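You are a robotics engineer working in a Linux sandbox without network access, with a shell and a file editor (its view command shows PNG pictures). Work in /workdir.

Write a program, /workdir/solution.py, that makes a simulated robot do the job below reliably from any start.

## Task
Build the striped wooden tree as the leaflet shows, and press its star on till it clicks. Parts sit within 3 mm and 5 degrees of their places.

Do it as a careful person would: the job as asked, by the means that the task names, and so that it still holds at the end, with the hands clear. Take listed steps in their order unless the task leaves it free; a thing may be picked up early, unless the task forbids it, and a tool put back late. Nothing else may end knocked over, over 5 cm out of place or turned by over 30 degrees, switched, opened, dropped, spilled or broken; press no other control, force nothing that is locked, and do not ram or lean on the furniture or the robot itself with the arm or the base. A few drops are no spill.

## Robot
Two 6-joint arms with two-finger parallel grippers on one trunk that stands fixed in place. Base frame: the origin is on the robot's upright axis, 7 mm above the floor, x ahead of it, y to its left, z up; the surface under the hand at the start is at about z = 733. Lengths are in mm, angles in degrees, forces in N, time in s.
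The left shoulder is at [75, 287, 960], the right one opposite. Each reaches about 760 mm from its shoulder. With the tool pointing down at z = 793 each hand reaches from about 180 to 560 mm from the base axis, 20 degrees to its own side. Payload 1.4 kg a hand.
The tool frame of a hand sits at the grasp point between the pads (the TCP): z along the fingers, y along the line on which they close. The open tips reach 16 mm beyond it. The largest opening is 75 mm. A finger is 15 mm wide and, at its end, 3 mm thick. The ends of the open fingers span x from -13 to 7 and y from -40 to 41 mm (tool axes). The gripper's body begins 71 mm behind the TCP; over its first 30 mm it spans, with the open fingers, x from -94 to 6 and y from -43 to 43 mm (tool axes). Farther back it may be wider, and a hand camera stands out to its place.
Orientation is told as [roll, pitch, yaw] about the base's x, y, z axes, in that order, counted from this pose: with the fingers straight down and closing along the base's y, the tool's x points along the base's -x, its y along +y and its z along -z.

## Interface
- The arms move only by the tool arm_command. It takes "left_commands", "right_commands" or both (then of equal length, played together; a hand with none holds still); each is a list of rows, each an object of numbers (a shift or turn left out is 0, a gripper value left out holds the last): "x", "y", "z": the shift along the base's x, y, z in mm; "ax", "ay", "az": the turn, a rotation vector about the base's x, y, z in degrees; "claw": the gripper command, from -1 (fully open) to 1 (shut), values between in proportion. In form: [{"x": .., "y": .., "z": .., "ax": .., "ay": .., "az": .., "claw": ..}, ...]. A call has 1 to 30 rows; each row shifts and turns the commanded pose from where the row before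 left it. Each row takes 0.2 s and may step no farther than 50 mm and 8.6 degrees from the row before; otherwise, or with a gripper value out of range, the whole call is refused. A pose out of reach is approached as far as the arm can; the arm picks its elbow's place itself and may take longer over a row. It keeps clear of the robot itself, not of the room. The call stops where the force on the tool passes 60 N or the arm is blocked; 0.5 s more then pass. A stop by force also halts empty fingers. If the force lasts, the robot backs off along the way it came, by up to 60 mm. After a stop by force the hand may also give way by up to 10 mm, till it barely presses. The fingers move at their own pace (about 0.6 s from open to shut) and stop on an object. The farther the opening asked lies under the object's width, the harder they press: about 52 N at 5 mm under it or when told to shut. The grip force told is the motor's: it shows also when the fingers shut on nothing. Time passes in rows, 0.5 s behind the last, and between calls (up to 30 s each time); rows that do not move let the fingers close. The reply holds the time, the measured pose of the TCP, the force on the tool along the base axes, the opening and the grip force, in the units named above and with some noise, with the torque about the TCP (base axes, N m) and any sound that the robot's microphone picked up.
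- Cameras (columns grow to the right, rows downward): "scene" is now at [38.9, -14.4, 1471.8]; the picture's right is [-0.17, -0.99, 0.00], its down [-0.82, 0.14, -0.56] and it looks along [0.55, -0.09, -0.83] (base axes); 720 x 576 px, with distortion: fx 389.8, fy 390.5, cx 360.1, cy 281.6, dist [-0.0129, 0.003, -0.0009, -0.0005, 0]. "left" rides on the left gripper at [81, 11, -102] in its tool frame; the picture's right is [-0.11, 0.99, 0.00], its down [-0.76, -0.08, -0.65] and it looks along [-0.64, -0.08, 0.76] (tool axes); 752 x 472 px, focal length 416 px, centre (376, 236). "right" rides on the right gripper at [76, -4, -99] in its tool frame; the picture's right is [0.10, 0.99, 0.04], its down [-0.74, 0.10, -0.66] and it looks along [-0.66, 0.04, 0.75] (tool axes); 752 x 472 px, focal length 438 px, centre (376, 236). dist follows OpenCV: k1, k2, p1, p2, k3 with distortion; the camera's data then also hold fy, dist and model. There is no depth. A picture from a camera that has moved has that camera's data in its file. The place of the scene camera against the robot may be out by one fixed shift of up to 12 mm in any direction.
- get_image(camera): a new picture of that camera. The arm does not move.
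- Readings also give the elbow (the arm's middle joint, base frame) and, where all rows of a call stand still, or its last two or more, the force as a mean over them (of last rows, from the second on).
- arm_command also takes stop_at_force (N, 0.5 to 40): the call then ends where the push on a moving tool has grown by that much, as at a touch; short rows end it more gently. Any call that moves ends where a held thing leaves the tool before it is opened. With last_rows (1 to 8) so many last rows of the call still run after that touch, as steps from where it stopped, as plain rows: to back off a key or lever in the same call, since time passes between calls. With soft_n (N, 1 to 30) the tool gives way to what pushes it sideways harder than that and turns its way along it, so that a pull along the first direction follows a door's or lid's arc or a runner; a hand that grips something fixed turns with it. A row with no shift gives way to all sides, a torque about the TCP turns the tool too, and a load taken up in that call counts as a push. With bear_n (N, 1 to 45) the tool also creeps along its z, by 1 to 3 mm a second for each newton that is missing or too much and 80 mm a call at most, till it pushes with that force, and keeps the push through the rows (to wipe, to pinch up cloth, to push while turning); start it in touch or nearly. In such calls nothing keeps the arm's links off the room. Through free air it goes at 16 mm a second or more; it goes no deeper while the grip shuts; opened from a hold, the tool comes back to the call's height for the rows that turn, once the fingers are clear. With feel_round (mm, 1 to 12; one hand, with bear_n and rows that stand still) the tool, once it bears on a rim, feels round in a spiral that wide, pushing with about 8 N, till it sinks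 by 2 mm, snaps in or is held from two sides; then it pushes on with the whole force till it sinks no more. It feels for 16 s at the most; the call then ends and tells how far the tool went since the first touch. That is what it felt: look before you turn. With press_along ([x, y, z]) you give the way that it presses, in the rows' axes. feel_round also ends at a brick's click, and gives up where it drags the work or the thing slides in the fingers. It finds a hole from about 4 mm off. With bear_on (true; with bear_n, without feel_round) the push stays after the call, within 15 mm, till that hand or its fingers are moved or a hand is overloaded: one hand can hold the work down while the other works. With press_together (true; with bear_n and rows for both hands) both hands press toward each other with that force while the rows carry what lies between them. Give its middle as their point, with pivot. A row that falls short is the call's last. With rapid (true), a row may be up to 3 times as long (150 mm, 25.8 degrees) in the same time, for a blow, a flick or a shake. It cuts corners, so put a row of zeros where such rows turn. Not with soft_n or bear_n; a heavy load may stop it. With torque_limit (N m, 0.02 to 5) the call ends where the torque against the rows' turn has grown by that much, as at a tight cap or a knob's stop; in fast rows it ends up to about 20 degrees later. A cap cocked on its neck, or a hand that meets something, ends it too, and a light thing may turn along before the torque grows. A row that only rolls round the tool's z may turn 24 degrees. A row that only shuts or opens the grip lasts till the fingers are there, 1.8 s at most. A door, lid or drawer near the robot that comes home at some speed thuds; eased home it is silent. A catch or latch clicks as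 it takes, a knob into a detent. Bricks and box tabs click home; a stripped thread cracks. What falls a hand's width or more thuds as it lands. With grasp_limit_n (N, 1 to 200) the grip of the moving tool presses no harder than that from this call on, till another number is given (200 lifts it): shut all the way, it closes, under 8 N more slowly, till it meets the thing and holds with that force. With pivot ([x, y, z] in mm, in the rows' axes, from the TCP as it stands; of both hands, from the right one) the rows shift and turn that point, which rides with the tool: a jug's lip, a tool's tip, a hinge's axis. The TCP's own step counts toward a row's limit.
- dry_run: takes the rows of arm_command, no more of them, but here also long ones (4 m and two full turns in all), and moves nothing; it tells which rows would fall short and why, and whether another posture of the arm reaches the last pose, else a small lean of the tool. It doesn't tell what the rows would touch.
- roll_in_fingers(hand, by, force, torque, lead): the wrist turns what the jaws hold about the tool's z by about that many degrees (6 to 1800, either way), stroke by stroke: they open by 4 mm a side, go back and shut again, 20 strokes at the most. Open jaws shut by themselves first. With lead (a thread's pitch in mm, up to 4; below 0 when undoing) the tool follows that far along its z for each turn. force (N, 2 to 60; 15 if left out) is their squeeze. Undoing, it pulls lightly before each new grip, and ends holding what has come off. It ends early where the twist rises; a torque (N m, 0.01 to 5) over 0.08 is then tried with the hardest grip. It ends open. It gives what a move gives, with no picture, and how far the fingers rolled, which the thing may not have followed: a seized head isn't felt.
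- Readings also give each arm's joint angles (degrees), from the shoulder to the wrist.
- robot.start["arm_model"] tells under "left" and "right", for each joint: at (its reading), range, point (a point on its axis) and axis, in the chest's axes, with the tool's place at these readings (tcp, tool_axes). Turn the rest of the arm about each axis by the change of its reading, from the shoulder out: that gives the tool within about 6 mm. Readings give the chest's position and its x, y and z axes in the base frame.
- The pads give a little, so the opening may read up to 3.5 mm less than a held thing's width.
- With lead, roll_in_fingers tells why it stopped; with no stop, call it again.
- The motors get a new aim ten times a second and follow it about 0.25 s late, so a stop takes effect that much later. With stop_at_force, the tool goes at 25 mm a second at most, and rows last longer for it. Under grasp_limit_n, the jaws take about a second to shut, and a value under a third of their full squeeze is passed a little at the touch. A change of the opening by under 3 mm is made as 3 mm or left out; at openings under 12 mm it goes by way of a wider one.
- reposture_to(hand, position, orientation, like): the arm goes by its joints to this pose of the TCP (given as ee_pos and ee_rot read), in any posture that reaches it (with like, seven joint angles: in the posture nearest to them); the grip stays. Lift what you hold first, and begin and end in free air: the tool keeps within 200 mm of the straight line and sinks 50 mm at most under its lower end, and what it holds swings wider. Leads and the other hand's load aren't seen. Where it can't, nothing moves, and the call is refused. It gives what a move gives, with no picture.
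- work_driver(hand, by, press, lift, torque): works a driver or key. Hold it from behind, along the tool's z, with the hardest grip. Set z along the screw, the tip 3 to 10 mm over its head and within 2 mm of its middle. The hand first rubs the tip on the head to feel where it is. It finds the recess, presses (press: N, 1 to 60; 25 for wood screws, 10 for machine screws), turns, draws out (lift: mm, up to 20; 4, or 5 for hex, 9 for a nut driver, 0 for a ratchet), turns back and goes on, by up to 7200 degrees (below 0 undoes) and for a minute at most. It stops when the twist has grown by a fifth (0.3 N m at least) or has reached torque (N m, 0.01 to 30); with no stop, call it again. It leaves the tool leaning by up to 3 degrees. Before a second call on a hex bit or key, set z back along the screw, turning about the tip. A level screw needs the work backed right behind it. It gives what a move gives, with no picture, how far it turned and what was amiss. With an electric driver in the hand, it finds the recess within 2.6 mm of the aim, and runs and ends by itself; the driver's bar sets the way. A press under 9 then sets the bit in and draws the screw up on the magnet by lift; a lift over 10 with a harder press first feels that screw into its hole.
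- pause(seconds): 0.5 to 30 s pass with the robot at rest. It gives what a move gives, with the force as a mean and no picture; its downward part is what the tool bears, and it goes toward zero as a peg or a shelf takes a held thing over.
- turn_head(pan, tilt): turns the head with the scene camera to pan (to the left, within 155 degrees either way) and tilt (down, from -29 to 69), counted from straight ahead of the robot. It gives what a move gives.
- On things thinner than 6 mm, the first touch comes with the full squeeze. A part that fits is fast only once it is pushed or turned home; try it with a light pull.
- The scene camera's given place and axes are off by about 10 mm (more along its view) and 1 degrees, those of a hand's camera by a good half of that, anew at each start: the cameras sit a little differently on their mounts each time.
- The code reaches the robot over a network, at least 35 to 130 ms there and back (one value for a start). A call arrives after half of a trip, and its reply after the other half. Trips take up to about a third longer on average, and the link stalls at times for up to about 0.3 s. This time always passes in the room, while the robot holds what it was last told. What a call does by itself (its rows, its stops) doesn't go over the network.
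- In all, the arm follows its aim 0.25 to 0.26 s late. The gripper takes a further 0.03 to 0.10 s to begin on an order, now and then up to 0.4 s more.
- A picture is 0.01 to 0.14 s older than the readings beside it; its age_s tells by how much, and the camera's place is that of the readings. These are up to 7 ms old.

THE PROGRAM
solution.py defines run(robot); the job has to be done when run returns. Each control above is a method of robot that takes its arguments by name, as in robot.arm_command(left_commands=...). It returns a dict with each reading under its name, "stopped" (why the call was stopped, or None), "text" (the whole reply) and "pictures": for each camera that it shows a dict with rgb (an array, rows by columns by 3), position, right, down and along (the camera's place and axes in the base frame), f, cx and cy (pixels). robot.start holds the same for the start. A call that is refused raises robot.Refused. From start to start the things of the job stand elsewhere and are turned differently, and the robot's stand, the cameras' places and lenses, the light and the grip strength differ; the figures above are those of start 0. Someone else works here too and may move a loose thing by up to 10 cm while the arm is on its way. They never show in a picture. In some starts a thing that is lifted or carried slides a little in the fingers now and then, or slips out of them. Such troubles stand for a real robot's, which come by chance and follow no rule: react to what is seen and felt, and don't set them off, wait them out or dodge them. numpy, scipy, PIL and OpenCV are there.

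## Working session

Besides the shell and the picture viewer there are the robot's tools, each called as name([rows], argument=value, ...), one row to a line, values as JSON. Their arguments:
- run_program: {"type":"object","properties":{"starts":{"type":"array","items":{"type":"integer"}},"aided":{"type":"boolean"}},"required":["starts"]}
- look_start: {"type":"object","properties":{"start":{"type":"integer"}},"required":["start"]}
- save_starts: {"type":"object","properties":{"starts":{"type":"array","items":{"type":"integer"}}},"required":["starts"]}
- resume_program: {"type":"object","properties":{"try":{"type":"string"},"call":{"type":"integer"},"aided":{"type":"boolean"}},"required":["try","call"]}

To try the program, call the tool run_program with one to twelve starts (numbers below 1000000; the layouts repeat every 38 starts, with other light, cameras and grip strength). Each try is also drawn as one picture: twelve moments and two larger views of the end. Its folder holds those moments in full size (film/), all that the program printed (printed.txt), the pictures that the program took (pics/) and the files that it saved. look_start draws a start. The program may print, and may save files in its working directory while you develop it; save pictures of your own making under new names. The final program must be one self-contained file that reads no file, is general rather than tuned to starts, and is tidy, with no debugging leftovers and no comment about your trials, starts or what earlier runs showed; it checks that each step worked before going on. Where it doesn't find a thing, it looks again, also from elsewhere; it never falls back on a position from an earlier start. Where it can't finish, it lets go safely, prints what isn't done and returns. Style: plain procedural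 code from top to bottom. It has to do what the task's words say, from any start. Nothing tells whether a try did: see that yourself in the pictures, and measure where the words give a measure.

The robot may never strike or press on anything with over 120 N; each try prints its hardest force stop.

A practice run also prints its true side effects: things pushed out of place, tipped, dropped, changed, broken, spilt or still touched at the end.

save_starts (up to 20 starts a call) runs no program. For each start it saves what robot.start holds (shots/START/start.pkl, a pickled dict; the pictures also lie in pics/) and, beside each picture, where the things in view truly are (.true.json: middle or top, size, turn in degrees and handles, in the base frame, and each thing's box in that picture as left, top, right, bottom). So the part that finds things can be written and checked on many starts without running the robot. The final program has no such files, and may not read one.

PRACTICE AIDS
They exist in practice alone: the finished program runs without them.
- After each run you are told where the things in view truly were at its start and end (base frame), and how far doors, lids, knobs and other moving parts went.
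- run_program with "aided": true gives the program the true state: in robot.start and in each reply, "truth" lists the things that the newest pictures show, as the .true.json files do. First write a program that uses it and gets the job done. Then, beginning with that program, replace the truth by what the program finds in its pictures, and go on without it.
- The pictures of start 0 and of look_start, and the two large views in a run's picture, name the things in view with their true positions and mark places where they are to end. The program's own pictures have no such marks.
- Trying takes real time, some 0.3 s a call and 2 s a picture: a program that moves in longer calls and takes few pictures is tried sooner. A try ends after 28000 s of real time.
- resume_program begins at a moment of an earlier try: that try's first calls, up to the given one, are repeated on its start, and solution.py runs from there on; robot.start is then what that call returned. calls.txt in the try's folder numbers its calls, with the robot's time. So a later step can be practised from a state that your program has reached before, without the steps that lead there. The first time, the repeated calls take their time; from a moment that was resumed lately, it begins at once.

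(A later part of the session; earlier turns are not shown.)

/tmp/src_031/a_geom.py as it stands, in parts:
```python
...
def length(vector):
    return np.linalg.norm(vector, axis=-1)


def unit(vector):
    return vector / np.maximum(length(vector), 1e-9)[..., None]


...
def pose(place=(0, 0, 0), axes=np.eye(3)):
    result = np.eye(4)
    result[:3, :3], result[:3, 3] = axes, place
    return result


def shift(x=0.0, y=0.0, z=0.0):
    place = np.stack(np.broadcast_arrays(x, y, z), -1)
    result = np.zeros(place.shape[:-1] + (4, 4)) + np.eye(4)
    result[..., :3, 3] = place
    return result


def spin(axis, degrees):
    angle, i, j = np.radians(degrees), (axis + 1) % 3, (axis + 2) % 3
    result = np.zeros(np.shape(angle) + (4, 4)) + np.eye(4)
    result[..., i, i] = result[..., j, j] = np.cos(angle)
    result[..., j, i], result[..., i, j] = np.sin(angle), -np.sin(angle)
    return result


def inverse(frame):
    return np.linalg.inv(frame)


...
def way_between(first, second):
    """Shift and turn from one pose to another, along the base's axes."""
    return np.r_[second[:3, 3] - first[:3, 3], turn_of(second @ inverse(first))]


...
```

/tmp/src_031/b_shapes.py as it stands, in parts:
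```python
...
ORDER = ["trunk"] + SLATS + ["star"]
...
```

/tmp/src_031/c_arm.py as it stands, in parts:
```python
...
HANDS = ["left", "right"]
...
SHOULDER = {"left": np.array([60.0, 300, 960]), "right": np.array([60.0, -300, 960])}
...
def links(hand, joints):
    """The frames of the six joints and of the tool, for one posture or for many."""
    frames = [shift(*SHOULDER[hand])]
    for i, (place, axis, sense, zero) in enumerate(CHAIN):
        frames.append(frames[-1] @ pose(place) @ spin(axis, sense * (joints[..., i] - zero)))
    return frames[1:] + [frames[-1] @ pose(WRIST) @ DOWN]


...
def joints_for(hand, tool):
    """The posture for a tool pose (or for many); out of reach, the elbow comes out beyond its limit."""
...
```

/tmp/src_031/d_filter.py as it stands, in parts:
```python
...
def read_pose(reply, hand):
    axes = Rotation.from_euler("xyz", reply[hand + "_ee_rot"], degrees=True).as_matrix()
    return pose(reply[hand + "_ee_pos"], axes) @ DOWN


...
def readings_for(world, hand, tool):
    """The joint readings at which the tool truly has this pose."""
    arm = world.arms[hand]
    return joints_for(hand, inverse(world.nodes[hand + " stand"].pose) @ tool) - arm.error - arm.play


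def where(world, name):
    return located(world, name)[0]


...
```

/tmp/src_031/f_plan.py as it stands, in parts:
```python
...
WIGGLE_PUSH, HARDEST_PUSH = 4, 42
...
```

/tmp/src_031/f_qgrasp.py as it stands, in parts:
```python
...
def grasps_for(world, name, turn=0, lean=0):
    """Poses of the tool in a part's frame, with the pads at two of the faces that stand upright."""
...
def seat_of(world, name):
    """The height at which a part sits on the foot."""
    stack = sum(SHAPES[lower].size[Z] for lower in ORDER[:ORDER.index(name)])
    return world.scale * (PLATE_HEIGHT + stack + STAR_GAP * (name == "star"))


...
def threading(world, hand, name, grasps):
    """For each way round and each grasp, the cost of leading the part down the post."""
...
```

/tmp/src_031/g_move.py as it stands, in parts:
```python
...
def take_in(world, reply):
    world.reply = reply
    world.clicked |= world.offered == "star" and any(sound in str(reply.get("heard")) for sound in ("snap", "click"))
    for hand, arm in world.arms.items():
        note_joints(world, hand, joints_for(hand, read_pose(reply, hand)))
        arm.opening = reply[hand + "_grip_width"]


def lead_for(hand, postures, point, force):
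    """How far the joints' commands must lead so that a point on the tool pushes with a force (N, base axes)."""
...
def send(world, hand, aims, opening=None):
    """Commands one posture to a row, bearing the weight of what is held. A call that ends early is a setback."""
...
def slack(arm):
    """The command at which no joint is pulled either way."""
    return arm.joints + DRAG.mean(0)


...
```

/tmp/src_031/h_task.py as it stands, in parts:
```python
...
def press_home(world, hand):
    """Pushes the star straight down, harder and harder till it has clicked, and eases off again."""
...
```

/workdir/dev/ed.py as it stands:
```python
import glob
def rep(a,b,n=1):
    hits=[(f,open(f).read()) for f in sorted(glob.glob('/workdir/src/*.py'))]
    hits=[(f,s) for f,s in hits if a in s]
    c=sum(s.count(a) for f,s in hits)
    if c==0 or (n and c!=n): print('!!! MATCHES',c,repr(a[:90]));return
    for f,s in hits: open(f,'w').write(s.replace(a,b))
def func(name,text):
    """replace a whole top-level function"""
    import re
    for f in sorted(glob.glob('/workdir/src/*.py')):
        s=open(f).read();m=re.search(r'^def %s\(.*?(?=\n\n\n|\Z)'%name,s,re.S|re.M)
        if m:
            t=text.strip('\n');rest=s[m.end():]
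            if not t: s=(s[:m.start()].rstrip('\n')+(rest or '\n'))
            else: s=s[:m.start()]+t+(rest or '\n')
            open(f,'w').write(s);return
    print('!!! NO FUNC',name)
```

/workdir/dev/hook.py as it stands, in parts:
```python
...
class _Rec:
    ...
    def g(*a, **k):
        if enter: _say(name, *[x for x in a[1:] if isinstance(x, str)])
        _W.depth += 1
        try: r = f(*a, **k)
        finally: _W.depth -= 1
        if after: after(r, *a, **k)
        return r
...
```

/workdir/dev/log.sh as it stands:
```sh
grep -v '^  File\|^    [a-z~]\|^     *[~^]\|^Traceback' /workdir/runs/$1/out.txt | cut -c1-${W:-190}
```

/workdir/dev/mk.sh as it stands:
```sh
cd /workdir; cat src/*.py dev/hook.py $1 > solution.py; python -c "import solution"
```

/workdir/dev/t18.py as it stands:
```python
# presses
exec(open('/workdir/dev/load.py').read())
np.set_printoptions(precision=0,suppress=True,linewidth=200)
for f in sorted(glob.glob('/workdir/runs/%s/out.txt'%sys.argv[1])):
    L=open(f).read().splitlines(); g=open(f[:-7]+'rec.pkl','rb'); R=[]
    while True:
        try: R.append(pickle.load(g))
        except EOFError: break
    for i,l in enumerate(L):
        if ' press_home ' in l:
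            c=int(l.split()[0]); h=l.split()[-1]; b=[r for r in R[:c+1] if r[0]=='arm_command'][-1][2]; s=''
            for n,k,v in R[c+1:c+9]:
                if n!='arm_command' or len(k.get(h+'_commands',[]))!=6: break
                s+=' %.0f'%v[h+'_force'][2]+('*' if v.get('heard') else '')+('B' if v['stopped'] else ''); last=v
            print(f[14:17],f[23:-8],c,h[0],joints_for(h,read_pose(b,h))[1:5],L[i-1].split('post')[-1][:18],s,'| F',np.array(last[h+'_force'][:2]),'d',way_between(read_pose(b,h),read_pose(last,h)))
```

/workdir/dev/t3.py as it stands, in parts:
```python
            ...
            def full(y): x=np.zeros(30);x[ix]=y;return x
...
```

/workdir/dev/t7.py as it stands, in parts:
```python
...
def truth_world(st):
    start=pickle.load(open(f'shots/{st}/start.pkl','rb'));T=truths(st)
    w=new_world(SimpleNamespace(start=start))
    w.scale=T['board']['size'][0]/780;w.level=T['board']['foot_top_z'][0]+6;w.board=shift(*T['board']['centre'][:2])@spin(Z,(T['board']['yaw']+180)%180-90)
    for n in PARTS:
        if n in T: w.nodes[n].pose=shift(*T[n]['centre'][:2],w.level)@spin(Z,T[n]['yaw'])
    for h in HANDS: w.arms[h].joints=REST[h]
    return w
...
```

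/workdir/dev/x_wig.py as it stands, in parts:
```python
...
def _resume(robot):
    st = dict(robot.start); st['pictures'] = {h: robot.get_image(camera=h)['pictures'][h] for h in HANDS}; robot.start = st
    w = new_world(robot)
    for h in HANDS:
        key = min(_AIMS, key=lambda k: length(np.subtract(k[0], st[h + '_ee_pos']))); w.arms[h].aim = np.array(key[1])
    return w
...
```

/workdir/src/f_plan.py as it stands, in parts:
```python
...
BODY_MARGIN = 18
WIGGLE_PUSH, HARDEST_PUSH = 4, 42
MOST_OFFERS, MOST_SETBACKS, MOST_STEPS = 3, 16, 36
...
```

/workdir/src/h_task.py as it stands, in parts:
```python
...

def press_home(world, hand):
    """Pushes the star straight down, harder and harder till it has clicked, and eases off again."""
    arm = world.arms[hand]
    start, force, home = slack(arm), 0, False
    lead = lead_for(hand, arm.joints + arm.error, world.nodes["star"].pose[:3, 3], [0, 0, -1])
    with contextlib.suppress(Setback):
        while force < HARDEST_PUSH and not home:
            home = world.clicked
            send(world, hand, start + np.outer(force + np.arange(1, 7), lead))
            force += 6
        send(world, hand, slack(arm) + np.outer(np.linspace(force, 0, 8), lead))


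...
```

View /workdir/dev/a.png

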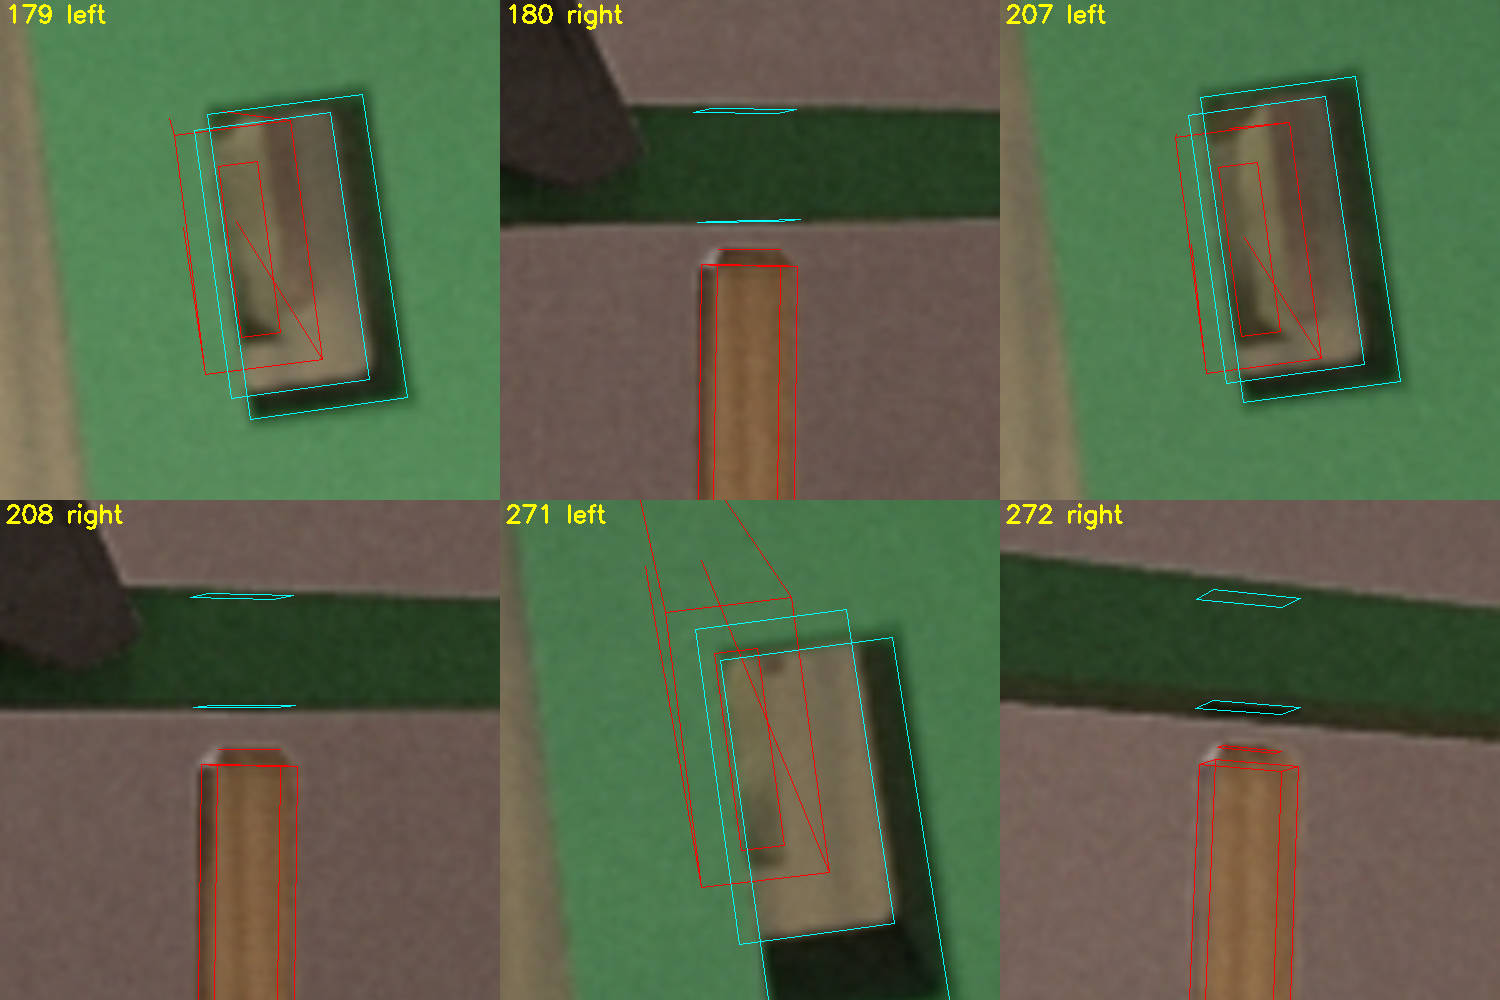

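```bash
cd /workdir && cat > dev/t25.py <<'EOF'
exec(open('/workdir/dev/load.py').read())
import re
rows=[]
for RUN in sorted(sum([glob.glob('/workdir/runs/'+a) for a in sys.argv[1:]],[])):
    f=open(RUN+'/rec.pkl','rb');L=[]
    while True:
        try: L.append(pickle.load(f))
        except EOFError: break
    lines=open(RUN+'/out.txt').read().splitlines()
    D={}
    for i,l in enumerate(lines):
        p=l.split()
        if len(p)>3 and p[2]=='dip' and 'post [' in lines[i-1]: D[int(p[0])+1]=(p[3],p[4],np.array(lines[i-1].split('post [')[1].rstrip(']').split(),float))
    for hand in HANDS:
        aim=read_pose(L[0][2],hand); prev=None
        for i,(n,k,v) in enumerate(L):
            if n=='reposture_to' and k['hand']==hand: aim=read_pose(L[i-1][2],hand) if hand+'_ee_pos' in L[i-1][2] else aim
            if n=='arm_command' and hand+'_commands' in k:
                aims=[]
                for r in k[hand+'_commands']:
                    R=Rotation.from_rotvec([r['ax'],r['ay'],r['az']],degrees=True).as_matrix()
                    aim=pose(aim[:3,3]+[r['x'],r['y'],r['z']],R@aim[:3,:3]); aims.append(joints_for(hand,aim))
                j=joints_for(hand,read_pose(v,hand))
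                if i in D and D[i][0]==hand and len(aims)==3:
                    e=D[i][2]; d=(links(hand,j)[-1]-links(hand,prev)[-1])[:3,3]; ld=lead_for(hand,prev,np.zeros(3),[0,0,-1]); u=unit(links(hand,j)[-1][:2,3]-SHOULDER[hand][:2])
                    rows.append((RUN[-12:],i,D[i][1],(aims[0]-prev)[1],(j-prev)[1],e[2],e[2]+d[2],*((j-prev)*np.sign(ld))[3:5],*abs(ld[3:5]),e[:2]@u,d[:2]@u,length(d[:2]),length(e[:2])))
                prev=j
            if n=='arm_command' and (v['stopped'] or ('out of reach' in v['text'] and hand+'_commands' in k)): aim=read_pose(v,hand)
A=np.array([r[3:] for r in rows])
print('cols: lead2 moved2 z0 z1 m4 m5 lev4 lev5 out0 drift_out drift off0')
for name,m in (('deep',A[:,3]<-6),('mid',(A[:,3]>=-6)&(A[:,3]<-.5)),('top',(A[:,3]>=-.5)&(A[:,1]>.9)),('stuck',(A[:,3]>=-.5)&(A[:,1]<=.9))): print(name,m.sum(),'\n',A[m].mean(0),'\n',A[m].std(0))
for r in rows:
    if r[3]>4.2 or r[-2]>2.5: print(*r[:3],np.array(r[3:]).round(1))
EOF
python dev/t25.py '028_*' '031_*'
```

```text
cols: lead2 moved2 z0 z1 m4 m5 lev4 lev5 out0 drift_out drift off0
deep 124 
 [  3.45   2.26   5.64 -10.4   -0.18  -0.05   0.46   0.24  -0.54   1.07   1.28   0.9 ] 
 [0.68 0.65 1.69 3.62 0.29 0.16 0.24 0.21 0.66 0.68 0.64 0.44]
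mid 78 
 [ 2.92  1.4   6.64 -3.01  0.03 -0.19  0.5   0.28 -0.64  0.99  1.55  1.  ] 
 [0.61 0.45 2.03 1.6  0.52 0.53 0.24 0.2  0.74 1.09 1.21 0.48]
top 14 
 [ 3.03  1.57  8.76  1.11  0.45 -0.25  0.45  0.25 -0.17  1.49  2.43  0.91] 
 [1.01 0.55 2.2  1.64 0.71 0.83 0.26 0.21 0.72 1.73 1.37 0.43]
stuck 4 
 [ 3.22  0.74  6.9   0.08 -0.34 -0.07  0.78  0.1  -0.7   0.82  1.26  0.85] 
 [0.71 0.07 1.76 0.78 0.28 0.08 0.04 0.08 0.39 1.25 0.97 0.36]
028_start240 247 teal [3.8 2.4 7.7 0.3 0.6 0.1 0.1 0.1 1.  4.  4.1 1. ]
028_start240 269 teal [3.8 2.5 7.6 0.2 1.  0.1 0.1 0.  0.6 2.7 2.7 0.7]
028_start240 302 teal [ 3.3  2.4  8.  -0.2  0.6  0.   0.1  0.   0.   3.3  3.3  0.2]
028_start249 579 star [ 2.1  1.5  6.3 -0.6  0.4  0.   0.6  0.3  0.4  3.   3.   1. ]
028_start250 215 trunk [ 4.7  1.5  3.9 -0.6 -0.1 -0.6  0.5  0.1 -0.6  5.5  5.7  0.6]
028_start250 244 trunk [  5.1   3.7   5.4 -22.8   0.1  -0.2   0.5   0.1   0.3   1.4   1.4   0.5]
028_start250 415 orange [  4.6   2.3   6.6 -11.5  -0.1   0.    0.2   0.6   0.    0.9   2.    0.9]
028_start250 458 cream [  4.5   2.    4.1 -11.7  -0.3  -0.1   0.2   0.7   0.4   1.    1.1   0.8]
028_start250 539 blue [  4.3   2.6   4.7 -15.7  -0.2   0.1   0.2   0.5  -0.1   1.4   1.4   1. ]
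028_start250 114 trunk [ 4.4  0.7  4.4 -0.5 -0.8 -0.   0.8  0.  -0.7  2.9  2.9  0.8]
028_start250 150 trunk [ 4.9  1.1  7.8 -0.  -1.   0.1  0.8  0.  -0.   4.   4.   0.9]
028_start250 283 green [  4.6   3.8   5.1 -24.4   0.1   0.2   0.5   0.   -0.    0.8   1.1   0.6]
028_start250 315 red [  4.4   2.6   5.2 -18.5  -0.2   0.1   0.7   0.   -0.6   1.4   1.4   0.6]
028_start256 380 purple [ 2.2  1.7  5.4 -0.7  0.3 -0.1  0.6  0.3  0.7  4.4  4.5  0.9]
028_start256 437 purple [ 2.2  1.8  8.9 -0.2  0.4  0.   0.6  0.3  0.6  3.   3.   0.7]
028_start262 125 trunk [ 6.3  2.9  6.7 -6.1 -0.4  0.1  0.3  0.6  0.1  1.7  1.8  0.3]
028_start262 199 red [  5.6   4.2   4.9 -18.5  -0.3   0.2   0.1   0.   -0.    1.4   1.4   1.1]
028_start262 331 teal [  5.    4.1   7.3 -14.5  -0.2  -0.    0.1   0.    0.4   1.7   1.8   0.6]
031_start269 144 trunk [  5.3   3.6   6.6 -17.3  -0.2  -0.4   0.2   0.6  -1.    1.7   1.8   1.1]
031_start269 181 green [ 5.1  1.7  4.3 -0.1 -0.1 -3.1  0.1  0.7 -1.2  1.9  5.6  1.5]
031_start269 209 green [ 5.1  2.1  6.4 -0.9 -0.  -2.5  0.1  0.7 -1.2  2.9  5.4  1.2]
031_start269 222 green [ 4.8  1.7  3.4 -1.5 -0.  -2.4  0.1  0.7 -1.5  2.8  6.4  1.6]
031_start269 273 green [ 4.2  2.   6.5 -2.1  0.1 -2.2  0.1  0.6 -1.6  1.3  4.5  1.7]
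031_start269 295 green [ 4.1  1.8  6.6 -1.5  0.  -1.8  0.1  0.6 -1.4  1.2  3.7  1.5]
031_start269 309 green [ 4.1  1.6  5.6 -2.4 -0.  -1.6  0.1  0.6 -1.2  0.7  2.8  1.2]
031_start272 193 teal [ 4.4  3.6  7.7 -8.9 -0.2  0.   0.5  0.2 -1.   1.9  1.9  1.2]
031_start272 227 orange [  4.2   3.    4.5 -12.9  -0.2   0.1   0.1   0.1  -1.7   2.5   2.6   1.7]
031_start272 262 cream [  4.1   3.3   6.8 -10.3  -0.3   0.2   0.1   0.1  -1.    2.2   2.9   1.1]
031_start272 302 purple [  4.4   4.    7.5 -13.   -0.1  -0.1   0.1   0.1  -0.7   1.5   1.5   0.8]
031_start272 401 pink [ 4.1  3.1  7.9 -8.8 -0.5 -0.2  0.3  0.1 -1.3  2.7  3.   1.5]
031_start272 76 trunk [  3.1   2.    3.6 -11.7  -0.6  -0.    0.5   0.2  -0.5   2.6   2.6   1. ]
031_start289 401 pink [ 3.7  2.   9.5 -7.3 -0.3 -0.3  1.   0.  -1.3  1.9  2.5  1.6]
031_start291 163 green [ 4.2  3.1  7.7 -9.3  0.  -0.   0.4  0.5 -1.5  1.7  1.7  1.5]
031_start291 399 blue [  4.6   3.2   7.5 -13.2  -0.2   0.    0.3   0.1  -1.8   1.3   1.3   1.8]
031_start291 473 star [  3.    2.2   3.2 -11.2  -0.2   0.2   0.4   0.1  -1.6   3.4   3.4   1.7]
031_start293 93 trunk [  5.2   3.7   5.2 -21.4  -0.5  -0.1   0.3   0.5  -1.3   2.6   2.6   1.3]
031_start293 274 orange [  4.9   2.6   3.2 -15.8  -0.8  -0.4   0.2   0.6  -1.3   2.    2.8   1.3]
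031_start299 487 star [ 2.3  1.8  8.  -1.2  0.2  0.   0.6  0.3 -1.3  3.8  3.8  1.3]
```

```bash
cd /workdir && W=140 sh dev/log.sh 031_start283 | awk '($1>=92 && $1<=140)' | grep -v "settled" | head -50; W=160 sh dev/log.sh 031_start289 | awk '($1>=436)' | grep -v "settled\|slid\|fingers" | head -64; python dev/t18.py '031_*'
```

```text
  94   161   look left 8 trunk:0.99/3 inhand [11.8 -0.  25.3] post [-0.3  0.9  7.7  0.2 -2.5  0.5]
  95   161   look right 7 trunk:0.94/6 inhand [11.8 -0.  26.5] post [-0.8  0.5  6.  -0.  -1.3  0.5]
  95   161  dip left trunk
  97   163   wiggle left trunk
 100   168  look left 7 !foot:0.37/1 trunk:0.97/3 inhand [11.8 -0.1 25.1] post [-0.6  0.7 -8.7  0.7 -0.4  0.4]
 101   168  look right 6 !foot:0.75/29 trunk:0.93/8 inhand [11.6 -0.  26.5] post [ -1.4   0.4 -10.6   0.3   0.7   0.4]
 101   168  SETBACK the foot is not where it was
 102   171  slid [ 0.3 -0.4 -2.5  0.1  0.2 -0. ] F [-0.4, -0.2, -1.4]
 105   177 look scene 10  inhand [11.6 -0.  26.5] post [ 1.4  0.6 27.   0.1  0.2 -0.8]
 105   177 thread left trunk
 105   177  line_up left trunk
 107   183   look left 8 trunk:0.96/1 inhand [11.7 -0.  26. ] post [ 7.4  1.5 27.7  0.8 -0.5  0.4]
 108   183   look right 7 trunk:0.90/13 inhand [11.3  0.1 27.4] post [ 6.5  1.3 26.2  0.7 -0.4  0.2]
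 109   186   slid [ 1.5  1.  -1.8  0.2 -0.1  0.1] F [1.3, -2.2, 0.5]
 113   190   look left 8 trunk:0.91/15 inhand [11.8  0.  23.7] post [-2.1  0.9  7.9 -2.9  2.9  0.5]
 114   190   look right 7 trunk:1.00/16 inhand [11.5  0.1 26.3] post [-1.1  1.1  5.6 -2.   0.   0.3]
 114   190  dip left trunk
 116   193   wiggle left trunk
 118   196  look left 8 trunk:0.76/17 inhand [11.5 -0.  26. ] post [ 3.6  4.9  1.8  2.2 -6.1  0.4]
 119   196  look right 7 trunk:0.91/26 inhand [11.4  0.  27. ] post [ 2.1  4.2  0.   1.3 -3.3  0.3]
 119   196  SETBACK the trunk part did not go onto the post
 120   199  slid [ 0.5 -0.2  4.2 -0.6 -0.2 -0. ] F [-1.1, 1.3, -0.8]
 123   206 look scene 10  inhand [11.4  0.  27. ] post [ 0.8 -0.1 34.9 -0.5 -0.3 -0. ]
 123   206 thread left trunk
 123   206  line_up left trunk
 125   211   look left 7 !trunk:0.47/7 inhand [11.4  0.  27. ] post [-0.1 -0.7 35.  -0.4 -0.2  0. ]
 126   211   look right 7 trunk:0.93/36 inhand [11.8  0.1 26.5] post [ 0.3  0.7 35.7  2.5 -0.7  0.1]
 127   215   slid [ 1.3  0.1 -0.8 -0.1 -0.2  0.3] F [1.6, -1.9, 0.4]
 130   218   look left 9 trunk:0.89/3 inhand [11.7 -0.1 25.2] post [ 0.   1.1  7.1 -1.3 -1.6  0.2]
 131   218   look right 7 trunk:1.00/10 inhand [11.8 -0.1 26.3] post [-0.5  0.5  5.5 -2.3 -0.1  0.1]
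 131   218  dip left trunk
 133   219  look left 8 trunk:0.96/1 inhand [11.9 -0.1 24.8] post [ 0.4  1.7 -7.5 -1.3  1.3 -0.1]
 134   219  look right 7 trunk:0.96/5 inhand [11.7 -0.1 26.2] post [ 0.2  1.2 -9.1 -1.4  1.4 -0.1]
 134   219  lead_down left trunk
 135   222   slid [ 2.2 -0.3 33.9  1.3 -4.7 -0.1] F [-5.4, -0.1, 11.8]
 135   222  let_go left trunk
 136   224    >>> [('heard', 'thud')]
 136   224   fingers 42 42.5 0.1
 137   226  forget trunk
 138   226  look right 6  
 436   768   look right 4 star:0.85/2 inhand [-4.4 -0.6 40.8] post [-0.4 -1.9  6.6  1.1 -1.4  0.2]
 437   768   look left 11 star:0.95/6 inhand [-4.7 -0.6 40.8] post [-0.5 -1.8  6.8  0.9 -1.3 -0.2]
 439   770   look right 4 star:0.86/1 inhand [-4.4 -0.6 40.8] post [-0.1 -1.7  6.6  1.  -1.4  0.2]
 440   770   look left 11 star:0.94/5 inhand [-4.7 -0.6 40.7] post [-0.3 -1.6  6.8  0.8 -1.3 -0.1]
 440   770  dip right star
 443   773  look right 4 star:0.90/0 inhand [-4.3 -0.5 40.7] post [-0.2  0.1 -9.   0.5 -0.5  0.2]
 444   773  look left 11 star:0.94/7 inhand [-4.6 -0.6 40.6] post [ 0.   0.2 -8.9  0.2 -0.3 -0.2]
 444   773  press_home right
 449   783   >>> [('stopped', 'stopped in row 6 (right hand): the arm was blocked; the commanded pose is now the measured one')]
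 449   783   SETBACK stopped in row 6 (right hand): the arm was blocked
 449   783  let_go right star
 451   786  forget star
 452   786  look left 10  
 452   786  SETBACK the star did not click
Trying again: the star did not click
 457   799 look scene 9 !blue:0.48/0 
 457   799 approach right star
 460   805  look right 10  
 463   809  look right 4  
 465   812  look right 5  
 476   824 look scene 9  inhand [-6.7  0.  40. ] post [ -0.5   0.6 -10.8   0.3  -0.2   0.7]
 476   824 thread right star
 477   829  dip right star
 478   829  look right 5 star:0.82/1 inhand [-6.5 -0.4 39.9] post [  1.3   1.7 -11.3   1.   -2.5   1.6]
 479   829  look left 11 star:0.92/32 inhand [-6.  -0.3 39.4] post [  0.    0.6 -10.9   0.3  -1.2   0.9]
 479   829  press_home right
 484   839   >>> [('stopped', 'stopped in row 6 (right hand): the arm was blocked; the commanded pose is now the measured one')]
 484   839   SETBACK stopped in row 6 (right hand): the arm was blocked
 484   839  let_go right star
 486   843  forget star
 487   843  look left 10  
 487   843  SETBACK the star did not click
Trying again: the star did not click
 492   856 look scene 9 !blue:0.43/1 
 492   856 approach right star
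 495   862  look right 10  
 498   866  look right 4  
 500   869  look right 5  
 510   880 look scene 9 !blue:0.48/1 star:0.72/0 inhand [-4.9  0.2 41.1] post [ -0.8  -0.5 -10.3   0.9  -0.6   1.3]
 510   880 thread right star
 511   885  dip right star
 512   885  look right 6 star:0.86/1 !orange:0.55/2 inhand [-5.9 -0.6 40.9] post [ -0.9  -0.5 -10.5  -0.1   0.2   1.8]
 513   885  look left 11 star:0.95/4 inhand [-6.5 -0.5 41. ] post [ -0.2   0.1 -10.8  -0.1   0.3   1.5]
 513   885  press_home right
 519   897   >>> [('stopped', 'stopped in row 6 (right hand): the arm was blocked; the commanded pose is now the measured one'), ('heard', 'snap')]
 519   897   SETBACK stopped in row 6 (right hand): the arm was blocked
 519   897  let_go right star
 521   900  forget star
 522   900  look left 10  
The tree is built and its star has clicked on.
031 269 716 l [27. 76. 64. 49.]  [ 0.3 -0.4 -8.6    1 6 13* 19 | F [2. 1.] d [-3. -1. -8. -0.  2. -0.]
031 272 440 r [ 25.  76.  58. 132.]  [ 0.1  0.1 -8.5 -  2 9 13* 19 | F [2. 2.] d [ -3.  -2. -10.  -1.   2.   1.]
031 283 503 r [25. 80. 34. 99.]  [-0.   0.2 -9.3    3 8 13* 18 | F [1. 1.] d [ -6.   0. -13.  -1.   2.   1.]
031 285 467 l [25. 79. 53. 65.]  [ 0.5 -0.5 -9.9 -  1 9 15 20 25* 30 | F [ 1. -0.] d [ -6.   1. -14.   1.   3.  -1.]
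031 289 444 r [26. 81. 25. 95.]  [ 0.   0.2 -8.9    4 10 14 20 4B | F [-1.  0.] d [-2. -0. -5. -0.  1.  0.]
031 289 479 r [26. 81. 25. 94.]  [  0.    0.6 -10.  6 12 18 24 3B | F [-0.  0.] d [-1. -1. -4. -1.  1. -0.]
031 289 513 r [29. 73. 34. 93.]  [ -0.2   0.1 -10.  8 11 19 23 29 1*B | F [-1. -0.] d [-1.  1. -3. -0.  1.  0.]
031 291 475 r [22. 75. 56. 75.]  [  0.2  -0.1 -10.  2 8 13* 19 | F [ 1. -1.] d [-3. -2. -7. -1.  1.  0.]
031 292 477 r [ 43.  52.  66. 133.]  [ 0.1 -0.5 -9.5 -  3 8 15* 21 | F [2. 0.] d [ -3.   1. -10.  -0.   2.   0.]
031 293 493 l [30. 71. 61. 49.]  [ 0.5  0.5 -9.4 -  2 7* 14 | F [-0.  2.] d [-3. -1. -6. -0.  1. -0.]
031 298 565 r [ 20.  84.  52. 105.]  [ -0.4   0.1 -10.  3 9 17* 22 | F [-0. -1.] d [-4. -1. -7. -1.  1.  0.]
031 299 492 r [ 35.  62.  52. 125.]  [ 0.3  0.2 -7.6 -  1 7 14* 19 | F [-1. -3.] d [ -4.   1. -11.  -1.   2.   1.]
```

```bash
cd /workdir && cat > /tmp/q.py <<'EOF'
exec(open('/workdir/dev/load.py').read())
for run,h,a,b in (('031_start289','right',445,449),('031_start289','right',514,519),('031_start285','left',468,473),('028_start230','right',798,804),('028_start252','left',610,614)):
    f=open('/workdir/runs/'+run+'/rec.pkl','rb');L=[]
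    while True:
        try: L.append(pickle.load(f))
        except EOFError: break
    prev=None
    for i,(n,k,v) in enumerate(L[:b+1]):
        if n=='arm_command':
            if i>=a:
                R=np.array([[r[c] for c in ('x','y','z','ax','ay','az')] for r in k[h+'_commands']]).sum(0)
                print(run[-3:],i,'cmd',R.round(0),'moved',way_between(read_pose(prev,h),read_pose(v,h)).round(1),'dt %.1f'%(v['t']-prev['t']),v[h+'_force'],bool(v['stopped']))
            prev=v
EOF
python /tmp/q.py
```

```text
289 445 cmd [-18. -15. -40.  -5.   6.   0.] moved [-1.9  0.2 -3.  -0.3  0.5  0.2] dt 2.3 [1.9, 2.1, 4.4] False
289 446 cmd [-21. -18. -39.  -6.   7.   0.] moved [-0.8 -1.  -3.7 -0.2  0.3  0. ] dt 1.8 [0.9, 1.6, 9.9] False
289 447 cmd [-24. -21. -33.  -6.   7.   0.] moved [-0.9 -0.3 -2.5 -0.2  0.3  0.1] dt 1.8 [1.7, 0.8, 14.3] False
289 448 cmd [-26. -22. -27.  -6.   7.   0.] moved [-2.1 -0.3 -4.6 -0.4  0.6  0.2] dt 1.8 [0.6, 1.7, 20.1] False
289 449 cmd [-27. -23. -21.  -6.   7.   0.] moved [ 3.6  1.1  9.1  0.8 -1.3 -0.3] dt 2.3 [-0.6, 0.3, 4.5] True
289 514 cmd [-17. -15. -40.  -5.   6.   0.] moved [-1.   0.4 -2.3 -0.2  0.3  0.1] dt 2.3 [0.2, -0.9, 7.6] False
289 515 cmd [-20. -17. -36.  -5.   6.   0.] moved [-1.5  0.1 -2.8 -0.2  0.5  0.2] dt 1.8 [-0.8, -0.6, 11.0] False
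289 516 cmd [-22. -19. -31.  -5.   6.   0.] moved [-1.   0.1 -2.7 -0.3  0.3  0.1] dt 1.8 [-2.7, -1.7, 19.1] False
289 517 cmd [-24. -20. -26.  -5.   6.   0.] moved [-1.  -0.9 -9.  -0.9  1.2  0.1] dt 1.8 [-1.0, -0.5, 23.2] False
289 518 cmd [-25. -21. -21.  -5.   6.   0.] moved [-1.   0.3 -2.3 -0.2  0.3  0.1] dt 1.8 [-1.2, -0.6, 29.3] False
289 519 cmd [-25. -21. -15.  -5.   6.   0.] moved [ 4.2  1.  15.9  1.3 -2.  -0.4] dt 2.3 [-0.8, -0.3, 1.0] True
285 468 cmd [-15.   4. -23.   1.   5.  -1.] moved [-0.8  0.  -1.1 -0.1  0.3 -0.1] dt 2.2 [-0.7, 0.5, 1.0] False
285 469 cmd [-17.   5. -22.   2.   6.  -0.] moved [-1.1 -0.3 -1.5  0.1  0.4 -0.1] dt 1.8 [0.6, -0.1, 8.7] False
285 470 cmd [-18.   6. -20.   2.   6.  -0.] moved [-1.5  0.3 -1.2  0.3  0.5 -0. ] dt 1.8 [0.3, 1.3, 15.3] False
285 471 cmd [-19.   6. -18.   2.   6.  -0.] moved [-1.7  1.1 -3.   0.3  0.5 -0.1] dt 1.7 [0.4, -0.4, 20.5] False
285 472 cmd [-20.   7. -15.   2.   6.   0.] moved [-0.3  0.6 -5.8  0.5  0.8 -0. ] dt 1.8 [1.1, -0.5, 25.3] False
285 473 cmd [-20.   7. -13.   2.   6.   0.] moved [-1.  -0.5 -1.1  0.1  0.2 -0.1] dt 1.8 [0.7, -0.1, 30.1] False
230 798 cmd [-15.  -5. -22.  -2.   6.   0.] moved [-0.6  0.4  0.7 -0.3  0.9 -0.1] dt 2.2 [-1.0, -1.8, 4.2] False
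230 799 cmd [-17.  -6. -29.  -2.   6.   0.] moved [-1.1 -0.1 -1.7 -0.1  0.4  0. ] dt 1.8 [-1.3, -0.9, 8.6] False
230 800 cmd [-18.  -7. -26.  -2.   6.   0.] moved [-1.2 -0.3 -1.8 -0.2  0.4 -0. ] dt 1.7 [0.4, -1.2, 18.3] False
230 801 cmd [-20.  -8. -23.  -2.   6.   0.] moved [-1.1 -1.1 -3.  -0.3  0.5 -0. ] dt 1.8 [-0.9, -0.6, 21.3] False
230 802 cmd [-21.  -8. -20.  -2.   6.  -0.] moved [-0.6  0.  -6.2 -0.3  0.7 -0. ] dt 1.8 [0.4, -0.6, 26.9] False
230 803 cmd [-21.  -9. -17.  -2.   6.  -0.] moved [-0.6  0.2 -1.3 -0.1  0.3  0.1] dt 1.7 [0.7, -0.3, 31.1] False
230 804 cmd [-22.  -9. -15.  -2.   6.  -0.] moved [ 4.5  0.9 13.3  1.1 -2.2 -0.4] dt 2.3 [-1.6, 0.6, 4.6] True
252 610 cmd [-18.  16. -44.   6.   6.  -0.] moved [-1.5 -0.1 -1.9  0.3  0.3 -0.3] dt 2.2 [-0.1, -0.4, 2.9] False
252 611 cmd [-21.  20. -36.   6.   6.  -0.] moved [-0.7  1.8 -2.6  0.6  0.4 -0.1] dt 1.8 [0.6, 0.8, 9.1] False
252 612 cmd [-23.  23. -30.   6.   6.  -0.] moved [-0.4  0.7 -2.1  0.3  0.3 -0.1] dt 1.8 [-0.1, 0.2, 16.2] False
252 613 cmd [-24.  24. -24.   6.   6.  -0.] moved [-0.9  1.8 -7.   1.   0.6 -0. ] dt 1.8 [0.1, 0.2, 20.1] False
252 614 cmd [-25.  25. -19.   6.   6.  -0.] moved [ 2.  -3.   9.1 -1.3 -0.8  0.2] dt 2.2 [-0.5, -0.3, 2.5] True
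```

```bash
cd /workdir && cat > /tmp/e.py <<'EOF'
exec(open('/workdir/dev/ed.py').read())
rep("WIGGLE_PUSH, HARDEST_PUSH = 4, 42","WIGGLE_PUSH, STAR_PUSHES = 4, (16, 23, 30, 37, 44, 50)")
func('press_home','''def press_home(world, hand):
    """Pushes the star straight down and eases off again, harder each time till it has clicked."""
    arm = world.arms[hand]
    start = slack(arm)
    lead = lead_for(hand, arm.joints + arm.error, world.nodes["star"].pose[:3, 3], [0, 0, -1])
    swell = np.interp(range(28), (0, 12, 15, 27), (0, 1, 1, 0))
    with contextlib.suppress(Setback):
        for force in STAR_PUSHES:
            send(world, hand, start + np.outer(force * swell, lead))
            if world.clicked:
                break
''')
EOF
python /tmp/e.py; cat > dev/aims.py <<'EOF'
# usage: aims.py run call ... : prints the commanded poses at these moments
exec(open('/workdir/dev/load.py').read())
out=[]
for run,call in zip(sys.argv[1::2],sys.argv[2::2]):
    f=open('/workdir/runs/'+run+'/rec.pkl','rb');L=[pickle.load(f) for _ in range(int(call)+1)]
    for hand in HANDS:
        aim=read_pose(L[0][2],hand)
        for n,k,v in L:
            if n!='arm_command': continue
            for r in k.get(hand+'_commands',[]):
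                aim=pose(aim[:3,3]+[r['x'],r['y'],r['z']],Rotation.from_rotvec([r['ax'],r['ay'],r['az']],degrees=True).as_matrix()@aim[:3,:3])
            if v['stopped']: aim=read_pose(v,hand)
            last=v
        out.append((last[hand+'_ee_pos'],aim.tolist()))
print('_AIMS =',out)
EOF
sed -n 1,7p dev/x_wig.py > dev/x_press.py; cat >> dev/x_press.py <<'EOF'
def _run(robot):
    w = _resume(robot); h = min(HANDS, key=lambda h: w.arms[h].opening); arm = w.arms[h]; T0 = where(w, h)
    w.nodes['star'].parent = h; w.nodes['star'].pose = pose(inverse(T0)[:3, :3] @ [0, 0, -41]); w.offered = 'star'
    s0 = send; log = []
    def send2(*a):
        try: s0(*a)
        finally: log.append('%s %s %s|' % (way_between(T0, where(w, h))[:3], w.reply.get('heard'), (w.reply['stopped'] or '')[:50] + ('OUT' if 'out of reach' in w.reply['text'] else '')))
    globals()['send'] = send2
    press_home(w, h); print(''.join(log))
EOF
python dev/aims.py 031_start289 442 >> dev/x_press.py; sh dev/mk.sh dev/x_press.py; sed -n 441,446p runs/031_start289/calls.txt | cut -c1-100
```

```text
441 771.5 s arm_command
442 772.7 s arm_command
443 772.8 s get_image
444 773.0 s get_image
445 775.0 s arm_command
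446 776.8 s arm_command
```

resume_program(try="031_start289", call=442)

```text
start 289: the program ran to its end; ended at 795 s after 6 calls; force stops 0; side effects: st star is still touched; picture: runs/032_start289/film.png
truly, at the start (base frame, mm): tree foot middle [593.0, -29.0, 850.0], turned -82.0 degrees; tree trunk middle [405.0, -39.0, 761.0], turned -116.0 degrees; green tree slat middle [503.0, 228.0, 757.0], turned 104.0 degrees; red tree slat middle [571.0, -162.0, 757.0], turned -44.0 degrees; teal tree slat middle [495.0, -364.0, 757.0], turned -127.0 degrees; orange tree slat middle [364.0, 40.0, 757.0], turned -120.0 degrees; cream tree slat middle [586.0, 174.0, 757.0], turned -87.0 degrees; purple tree slat middle [327.0, -260.0, 757.0], turned 89.0 degrees; blue tree slat middle [439.0, 169.0, 757.0], turned -31.0 degrees; pink tree slat middle [622.0, -292.0, 756.0], turned 150.0 degrees; tree star middle [386.0, -142.0, 782.0], turned 88.0 degrees; tree parts board middle [474.0, -47.0, 750.0], turned -92.0 degrees
truly, at the end (base frame, mm): tree foot middle [477.0, 44.0, 850.0], turned -144.0 degrees; tree trunk middle [477.0, 44.0, 785.0], turned -144.0 degrees; green tree slat middle [477.0, 44.0, 806.0], turned -144.0 degrees; red tree slat middle [477.0, 44.0, 824.0], turned 36.0 degrees; teal tree slat middle [477.0, 44.0, 842.0], turned -144.0 degrees; orange tree slat middle [477.0, 44.0, 860.0], turned -144.0 degrees; cream tree slat middle [477.0, 44.0, 877.0], turned 36.0 degrees; purple tree slat middle [477.0, 44.0, 895.0], turned 36.0 degrees; blue tree slat middle [477.0, 44.0, 913.0], turned 36.0 degrees; pink tree slat middle [477.0, 44.0, 931.0], turned -145.0 degrees; tree star middle [477.0,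 43.0, 976.0], turned 35.0 degrees; tree parts board middle [474.0, -47.0, 750.0], turned -92.0 degrees; tree leaflet middle [796.0, 42.0, 875.0], turned -94.0 degrees; painted t-shirt middle [679.0, 516.0, 774.0], its own corners (two of the hem, then the upper outer ends) [[759.0, 517.0, 744.0], [686.0, 512.0, 744.0], [634.0, 616.0, 743.0], [731.0, 437.0, 743.0]], the middle of its top edge [597.0, 542.0, 747.0], 20% lying open
[-0.2  0.1 -1.3] None |[-0.2 -0.2 -1.4] None |[-0.3 -0.5 -1.5] None |[-3.4 -1.9 -5.8] None stopped in row 15 (right hand): the arm was blocke|
```

```bash
cd /workdir; sed -n 1,7p dev/x_wig.py > dev/x_press.py; cat >> dev/x_press.py <<'EOF'
def _run(robot):
    w = _resume(robot); h = min(HANDS, key=lambda h: w.arms[h].opening); arm = w.arms[h]; T0 = where(w, h)
    point = inverse(T0)[:3, :3] @ [0, 0, -41]; w.offered = 'star'; start = slack(arm); J = arm.joints; s = ''; last = 0
    try:
      for down in (10, 15, 20, 24):
        a = np.radians(np.arange(0, 721, 45))
        F = np.vstack([np.c_[np.zeros((5, 2)), -np.linspace(last, down, 5)], np.c_[3 * np.cos(a), 3 * np.sin(a), np.full(len(a), -down)], [0, 0, -down]]); last = down
        send(w, h, start + lead_for(h, J, point, F))
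        s += '%s F%.0f %s|' % (way_between(T0, where(w, h))[:5], w.reply[h + '_force'][2], w.reply.get('heard'))
    except Setback as e: s += str(e)
    print(s)
EOF
python dev/aims.py 031_start289 442 >> dev/x_press.py; sh dev/mk.sh dev/x_press.py; cat dev/raw.py | head -20
```

```text
# usage: raw.py run calls... : raw pictures of these calls
exec(open('/workdir/dev/load.py').read())
RUN=glob.glob('/workdir/runs/'+sys.argv[1])[0]
f=open(RUN+'/rec.pkl','rb');L=[]
while True:
    try: L.append(pickle.load(f))
    except EOFError: break
pics=sorted(glob.glob(RUN+'/pics/*.png'),key=lambda p:int(os.path.basename(p).split('_')[0]))[3:]
idx=[i for i,(n,k,v) in enumerate(L) if n=='get_image']; ims=[]
for c in map(int,sys.argv[2:]):
    p=pics[idx.index(c)]; im=cv2.imread(p); im=im if 'scene' in p else im[::-1,::-1].copy()
    cv2.putText(im,str(c),(5,22),0,.8,(0,255,255),2); ims.append(im)
sheet(ims,2 if len(ims)==4 else min(3,len(ims)),'/workdir/dev/a.png',float(os.environ.get('S',.6)))
```

resume_program(try="031_start289", call=442)

```text
start 289: the program ran to its end; ended at 794 s after 6 calls; force stops 0; side effects: st star is still touched; picture: runs/033_start289/film.png
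truly, at the start (base frame, mm): tree foot middle [593.0, -29.0, 850.0], turned -82.0 degrees; tree trunk middle [405.0, -39.0, 761.0], turned -116.0 degrees; green tree slat middle [503.0, 228.0, 757.0], turned 104.0 degrees; red tree slat middle [571.0, -162.0, 757.0], turned -44.0 degrees; teal tree slat middle [495.0, -364.0, 757.0], turned -127.0 degrees; orange tree slat middle [364.0, 40.0, 757.0], turned -120.0 degrees; cream tree slat middle [586.0, 174.0, 757.0], turned -87.0 degrees; purple tree slat middle [327.0, -260.0, 757.0], turned 89.0 degrees; blue tree slat middle [439.0, 169.0, 757.0], turned -31.0 degrees; pink tree slat middle [622.0, -292.0, 756.0], turned 150.0 degrees; tree star middle [386.0, -142.0, 782.0], turned 88.0 degrees; tree parts board middle [474.0, -47.0, 750.0], turned -92.0 degrees
truly, at the end (base frame, mm): tree foot middle [477.0, 44.0, 850.0], turned -144.0 degrees; tree trunk middle [477.0, 44.0, 785.0], turned -144.0 degrees; green tree slat middle [477.0, 44.0, 806.0], turned -144.0 degrees; red tree slat middle [477.0, 44.0, 824.0], turned 36.0 degrees; teal tree slat middle [477.0, 44.0, 842.0], turned -144.0 degrees; orange tree slat middle [477.0, 44.0, 859.0], turned -144.0 degrees; cream tree slat middle [477.0, 44.0, 877.0], turned 36.0 degrees; purple tree slat middle [477.0, 44.0, 895.0], turned 36.0 degrees; blue tree slat middle [477.0, 44.0, 913.0], turned 36.0 degrees; pink tree slat middle [477.0, 44.0, 930.0], turned -145.0 degrees; tree star middle [477.0, 43.0, 975.0], turned 35.0 degrees; tree parts board middle [474.0, -47.0, 750.0], turned -92.0 degrees; tree leaflet middle [796.0, 42.0, 875.0], turned -94.0 degrees; painted t-shirt middle [679.0, 516.0, 774.0], its own corners (two of the hem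, then the upper outer ends) [[759.0, 517.0, 744.0], [686.0, 512.0, 744.0], [634.0, 616.0, 743.0], [731.0, 437.0, 743.0]], the middle of its top edge [597.0, 542.0, 747.0], 20% lying open
[-1.9 -0.5 -5.4 -0.5  0.4] F10 None|[-2.7 -1.9 -8.1 -0.8  0.8] F14 None|[ -5.9  -1.4 -12.3  -1.3   1.3] F18 None|[ -5.8  -2.5 -14.4  -1.4   1.6] F20 None|
```

```bash
cd /workdir && sed -n 1,7p dev/x_wig.py > dev/x_press.py; cat >> dev/x_press.py <<'EOF'
def _run(robot):
    w = _resume(robot); h = min(HANDS, key=lambda h: w.arms[h].opening); arm = w.arms[h]; T0 = where(w, h)
    point = inverse(T0)[:3, :3] @ [0, 0, -41]; w.offered = 'star'; start = slack(arm); J = arm.joints; s = ''
    send(w, h, start + np.outer(np.arange(1, 22), lead_for(h, J, point, [0, 0, -1])))
    for n in (30, 38, 45):
        take_in(w, robot.arm_command(**{h + '_commands': [{}] * 10}, bear_n=n, press_along=[0, 0, -1], bear_on=True))
        s += '%s F%s %s %s|' % (way_between(T0, where(w, h))[:5].round().astype(int), np.round(w.reply[h + '_force']).astype(int), w.reply.get('heard'), (w.reply['stopped'] or '')[11:50])
    print(s)
EOF
python dev/aims.py 031_start289 442 >> dev/x_press.py; sh dev/mk.sh dev/x_press.py
cat > dev/t26.py <<'EOF'
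s=open('/workdir/dev/t7.py').read().split("if __name__")[0]; exec(s)
w=truth_world(0)
for n in ORDER[:-1]: w.nodes[n].parent='foot';w.nodes[n].pose=shift(z=seat_of(w,n))
for x,y,yaw in ((477,45,36),(530,-20,-12),(520,0,0),(470,-20,0),(440,90,36),(400,0,0),(400,60,0),(330,47,80),(306,81,0),(530,120,-24),(520,0,80)):
    w.nodes['foot'].pose=shift(x,y,w.level)@spin(Z,yaw); w.nodes['star'].pose=w.nodes['foot'].pose@shift(z=seat_of(w,'star')+4); G=grasps_for(w,'star'); msg='%d %d %d'%(x,y,yaw)
    for h in HANDS:
        c=threading(w,h,'star',G)[0]; J=readings_for(w,h,w.nodes['star'].pose@G)
        give=length((links(h,J+30*lead_for(h,J,np.zeros(3),[0,0,-1]))[-1]-links(h,J)[-1])[:,:3,3])/30
        k=np.isfinite(c); msg+='\n  %s '%h[0]+' '.join('t%.0f:%.1f(%.1f)'%(np.degrees(np.arcsin(-g[2,0])),a,b) for g,a,b in zip(G[k],give[k],c[k]))
    print(msg)
EOF
python dev/t26.py | cut -c1-230
```

```text
477 45 36
  l 
  r t35:6.0(1.2) t41:6.7(0.0) t46:7.3(0.0)
530 -20 -12
  l t41:6.6(2.4) t46:7.2(0.3)
  r t46:6.2(1.0)
520 0 0
  l t41:6.1(1.5) t46:6.6(0.2)
  r t41:6.1(1.5) t46:6.6(0.2)
470 -20 0
  l t35:5.2(1.9) t41:5.7(0.2) t46:6.1(0.0)
  r t28:4.5(2.2) t35:5.1(0.2) t41:5.7(0.0) t46:6.1(0.0)
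440 90 36
  l t28:3.4(1.1) t35:3.7(0.3) t41:3.9(0.0) t46:4.1(0.0) t-28:4.4(0.0) t-20:4.1(0.6)
  r t35:5.9(1.8) t41:6.7(0.1) t46:7.3(0.0)
400 0 0
  l t20:3.5(2.1) t28:4.0(0.1) t35:4.6(0.0) t41:5.0(0.0) t46:5.4(0.0)
  r t20:3.5(2.1) t28:4.0(0.1) t35:4.6(0.0) t41:5.0(0.0) t46:5.4(0.0)
400 60 0
  l t20:3.2(0.0) t28:3.9(0.0) t35:4.5(0.0) t41:5.0(0.0) t46:5.4(0.0)
  r t35:4.7(0.8) t41:5.2(0.1) t46:5.5(0.0)
330 47 80
  l t-28:4.1(0.2) t-20:3.8(0.8) t-10:3.3(1.7) t10:2.4(0.9) t20:2.7(0.0) t28:3.1(0.0) t35:3.4(0.0) t41:3.7(0.0) t46:3.9(0.0)
  r t20:3.5(0.3) t28:4.2(0.0) t35:4.9(0.0) t41:5.4(0.0) t46:5.9(0.0)
306 81 0
  l t10:2.1(0.3) t20:2.6(0.0) t28:3.2(0.0) t35:3.7(0.0) t41:4.1(0.0) t46:4.4(0.0)
  r t28:3.7(1.2) t35:4.1(0.1) t41:4.4(0.0) t46:4.6(0.0) t-28:4.9(1.1) t-20:4.5(1.5)
530 120 -24
  l t28:4.9(1.1) t35:5.7(0.0) t41:6.4(0.0) t46:7.0(0.0)
  r 
520 0 80
  l 
  r t46:6.0(2.7)
```

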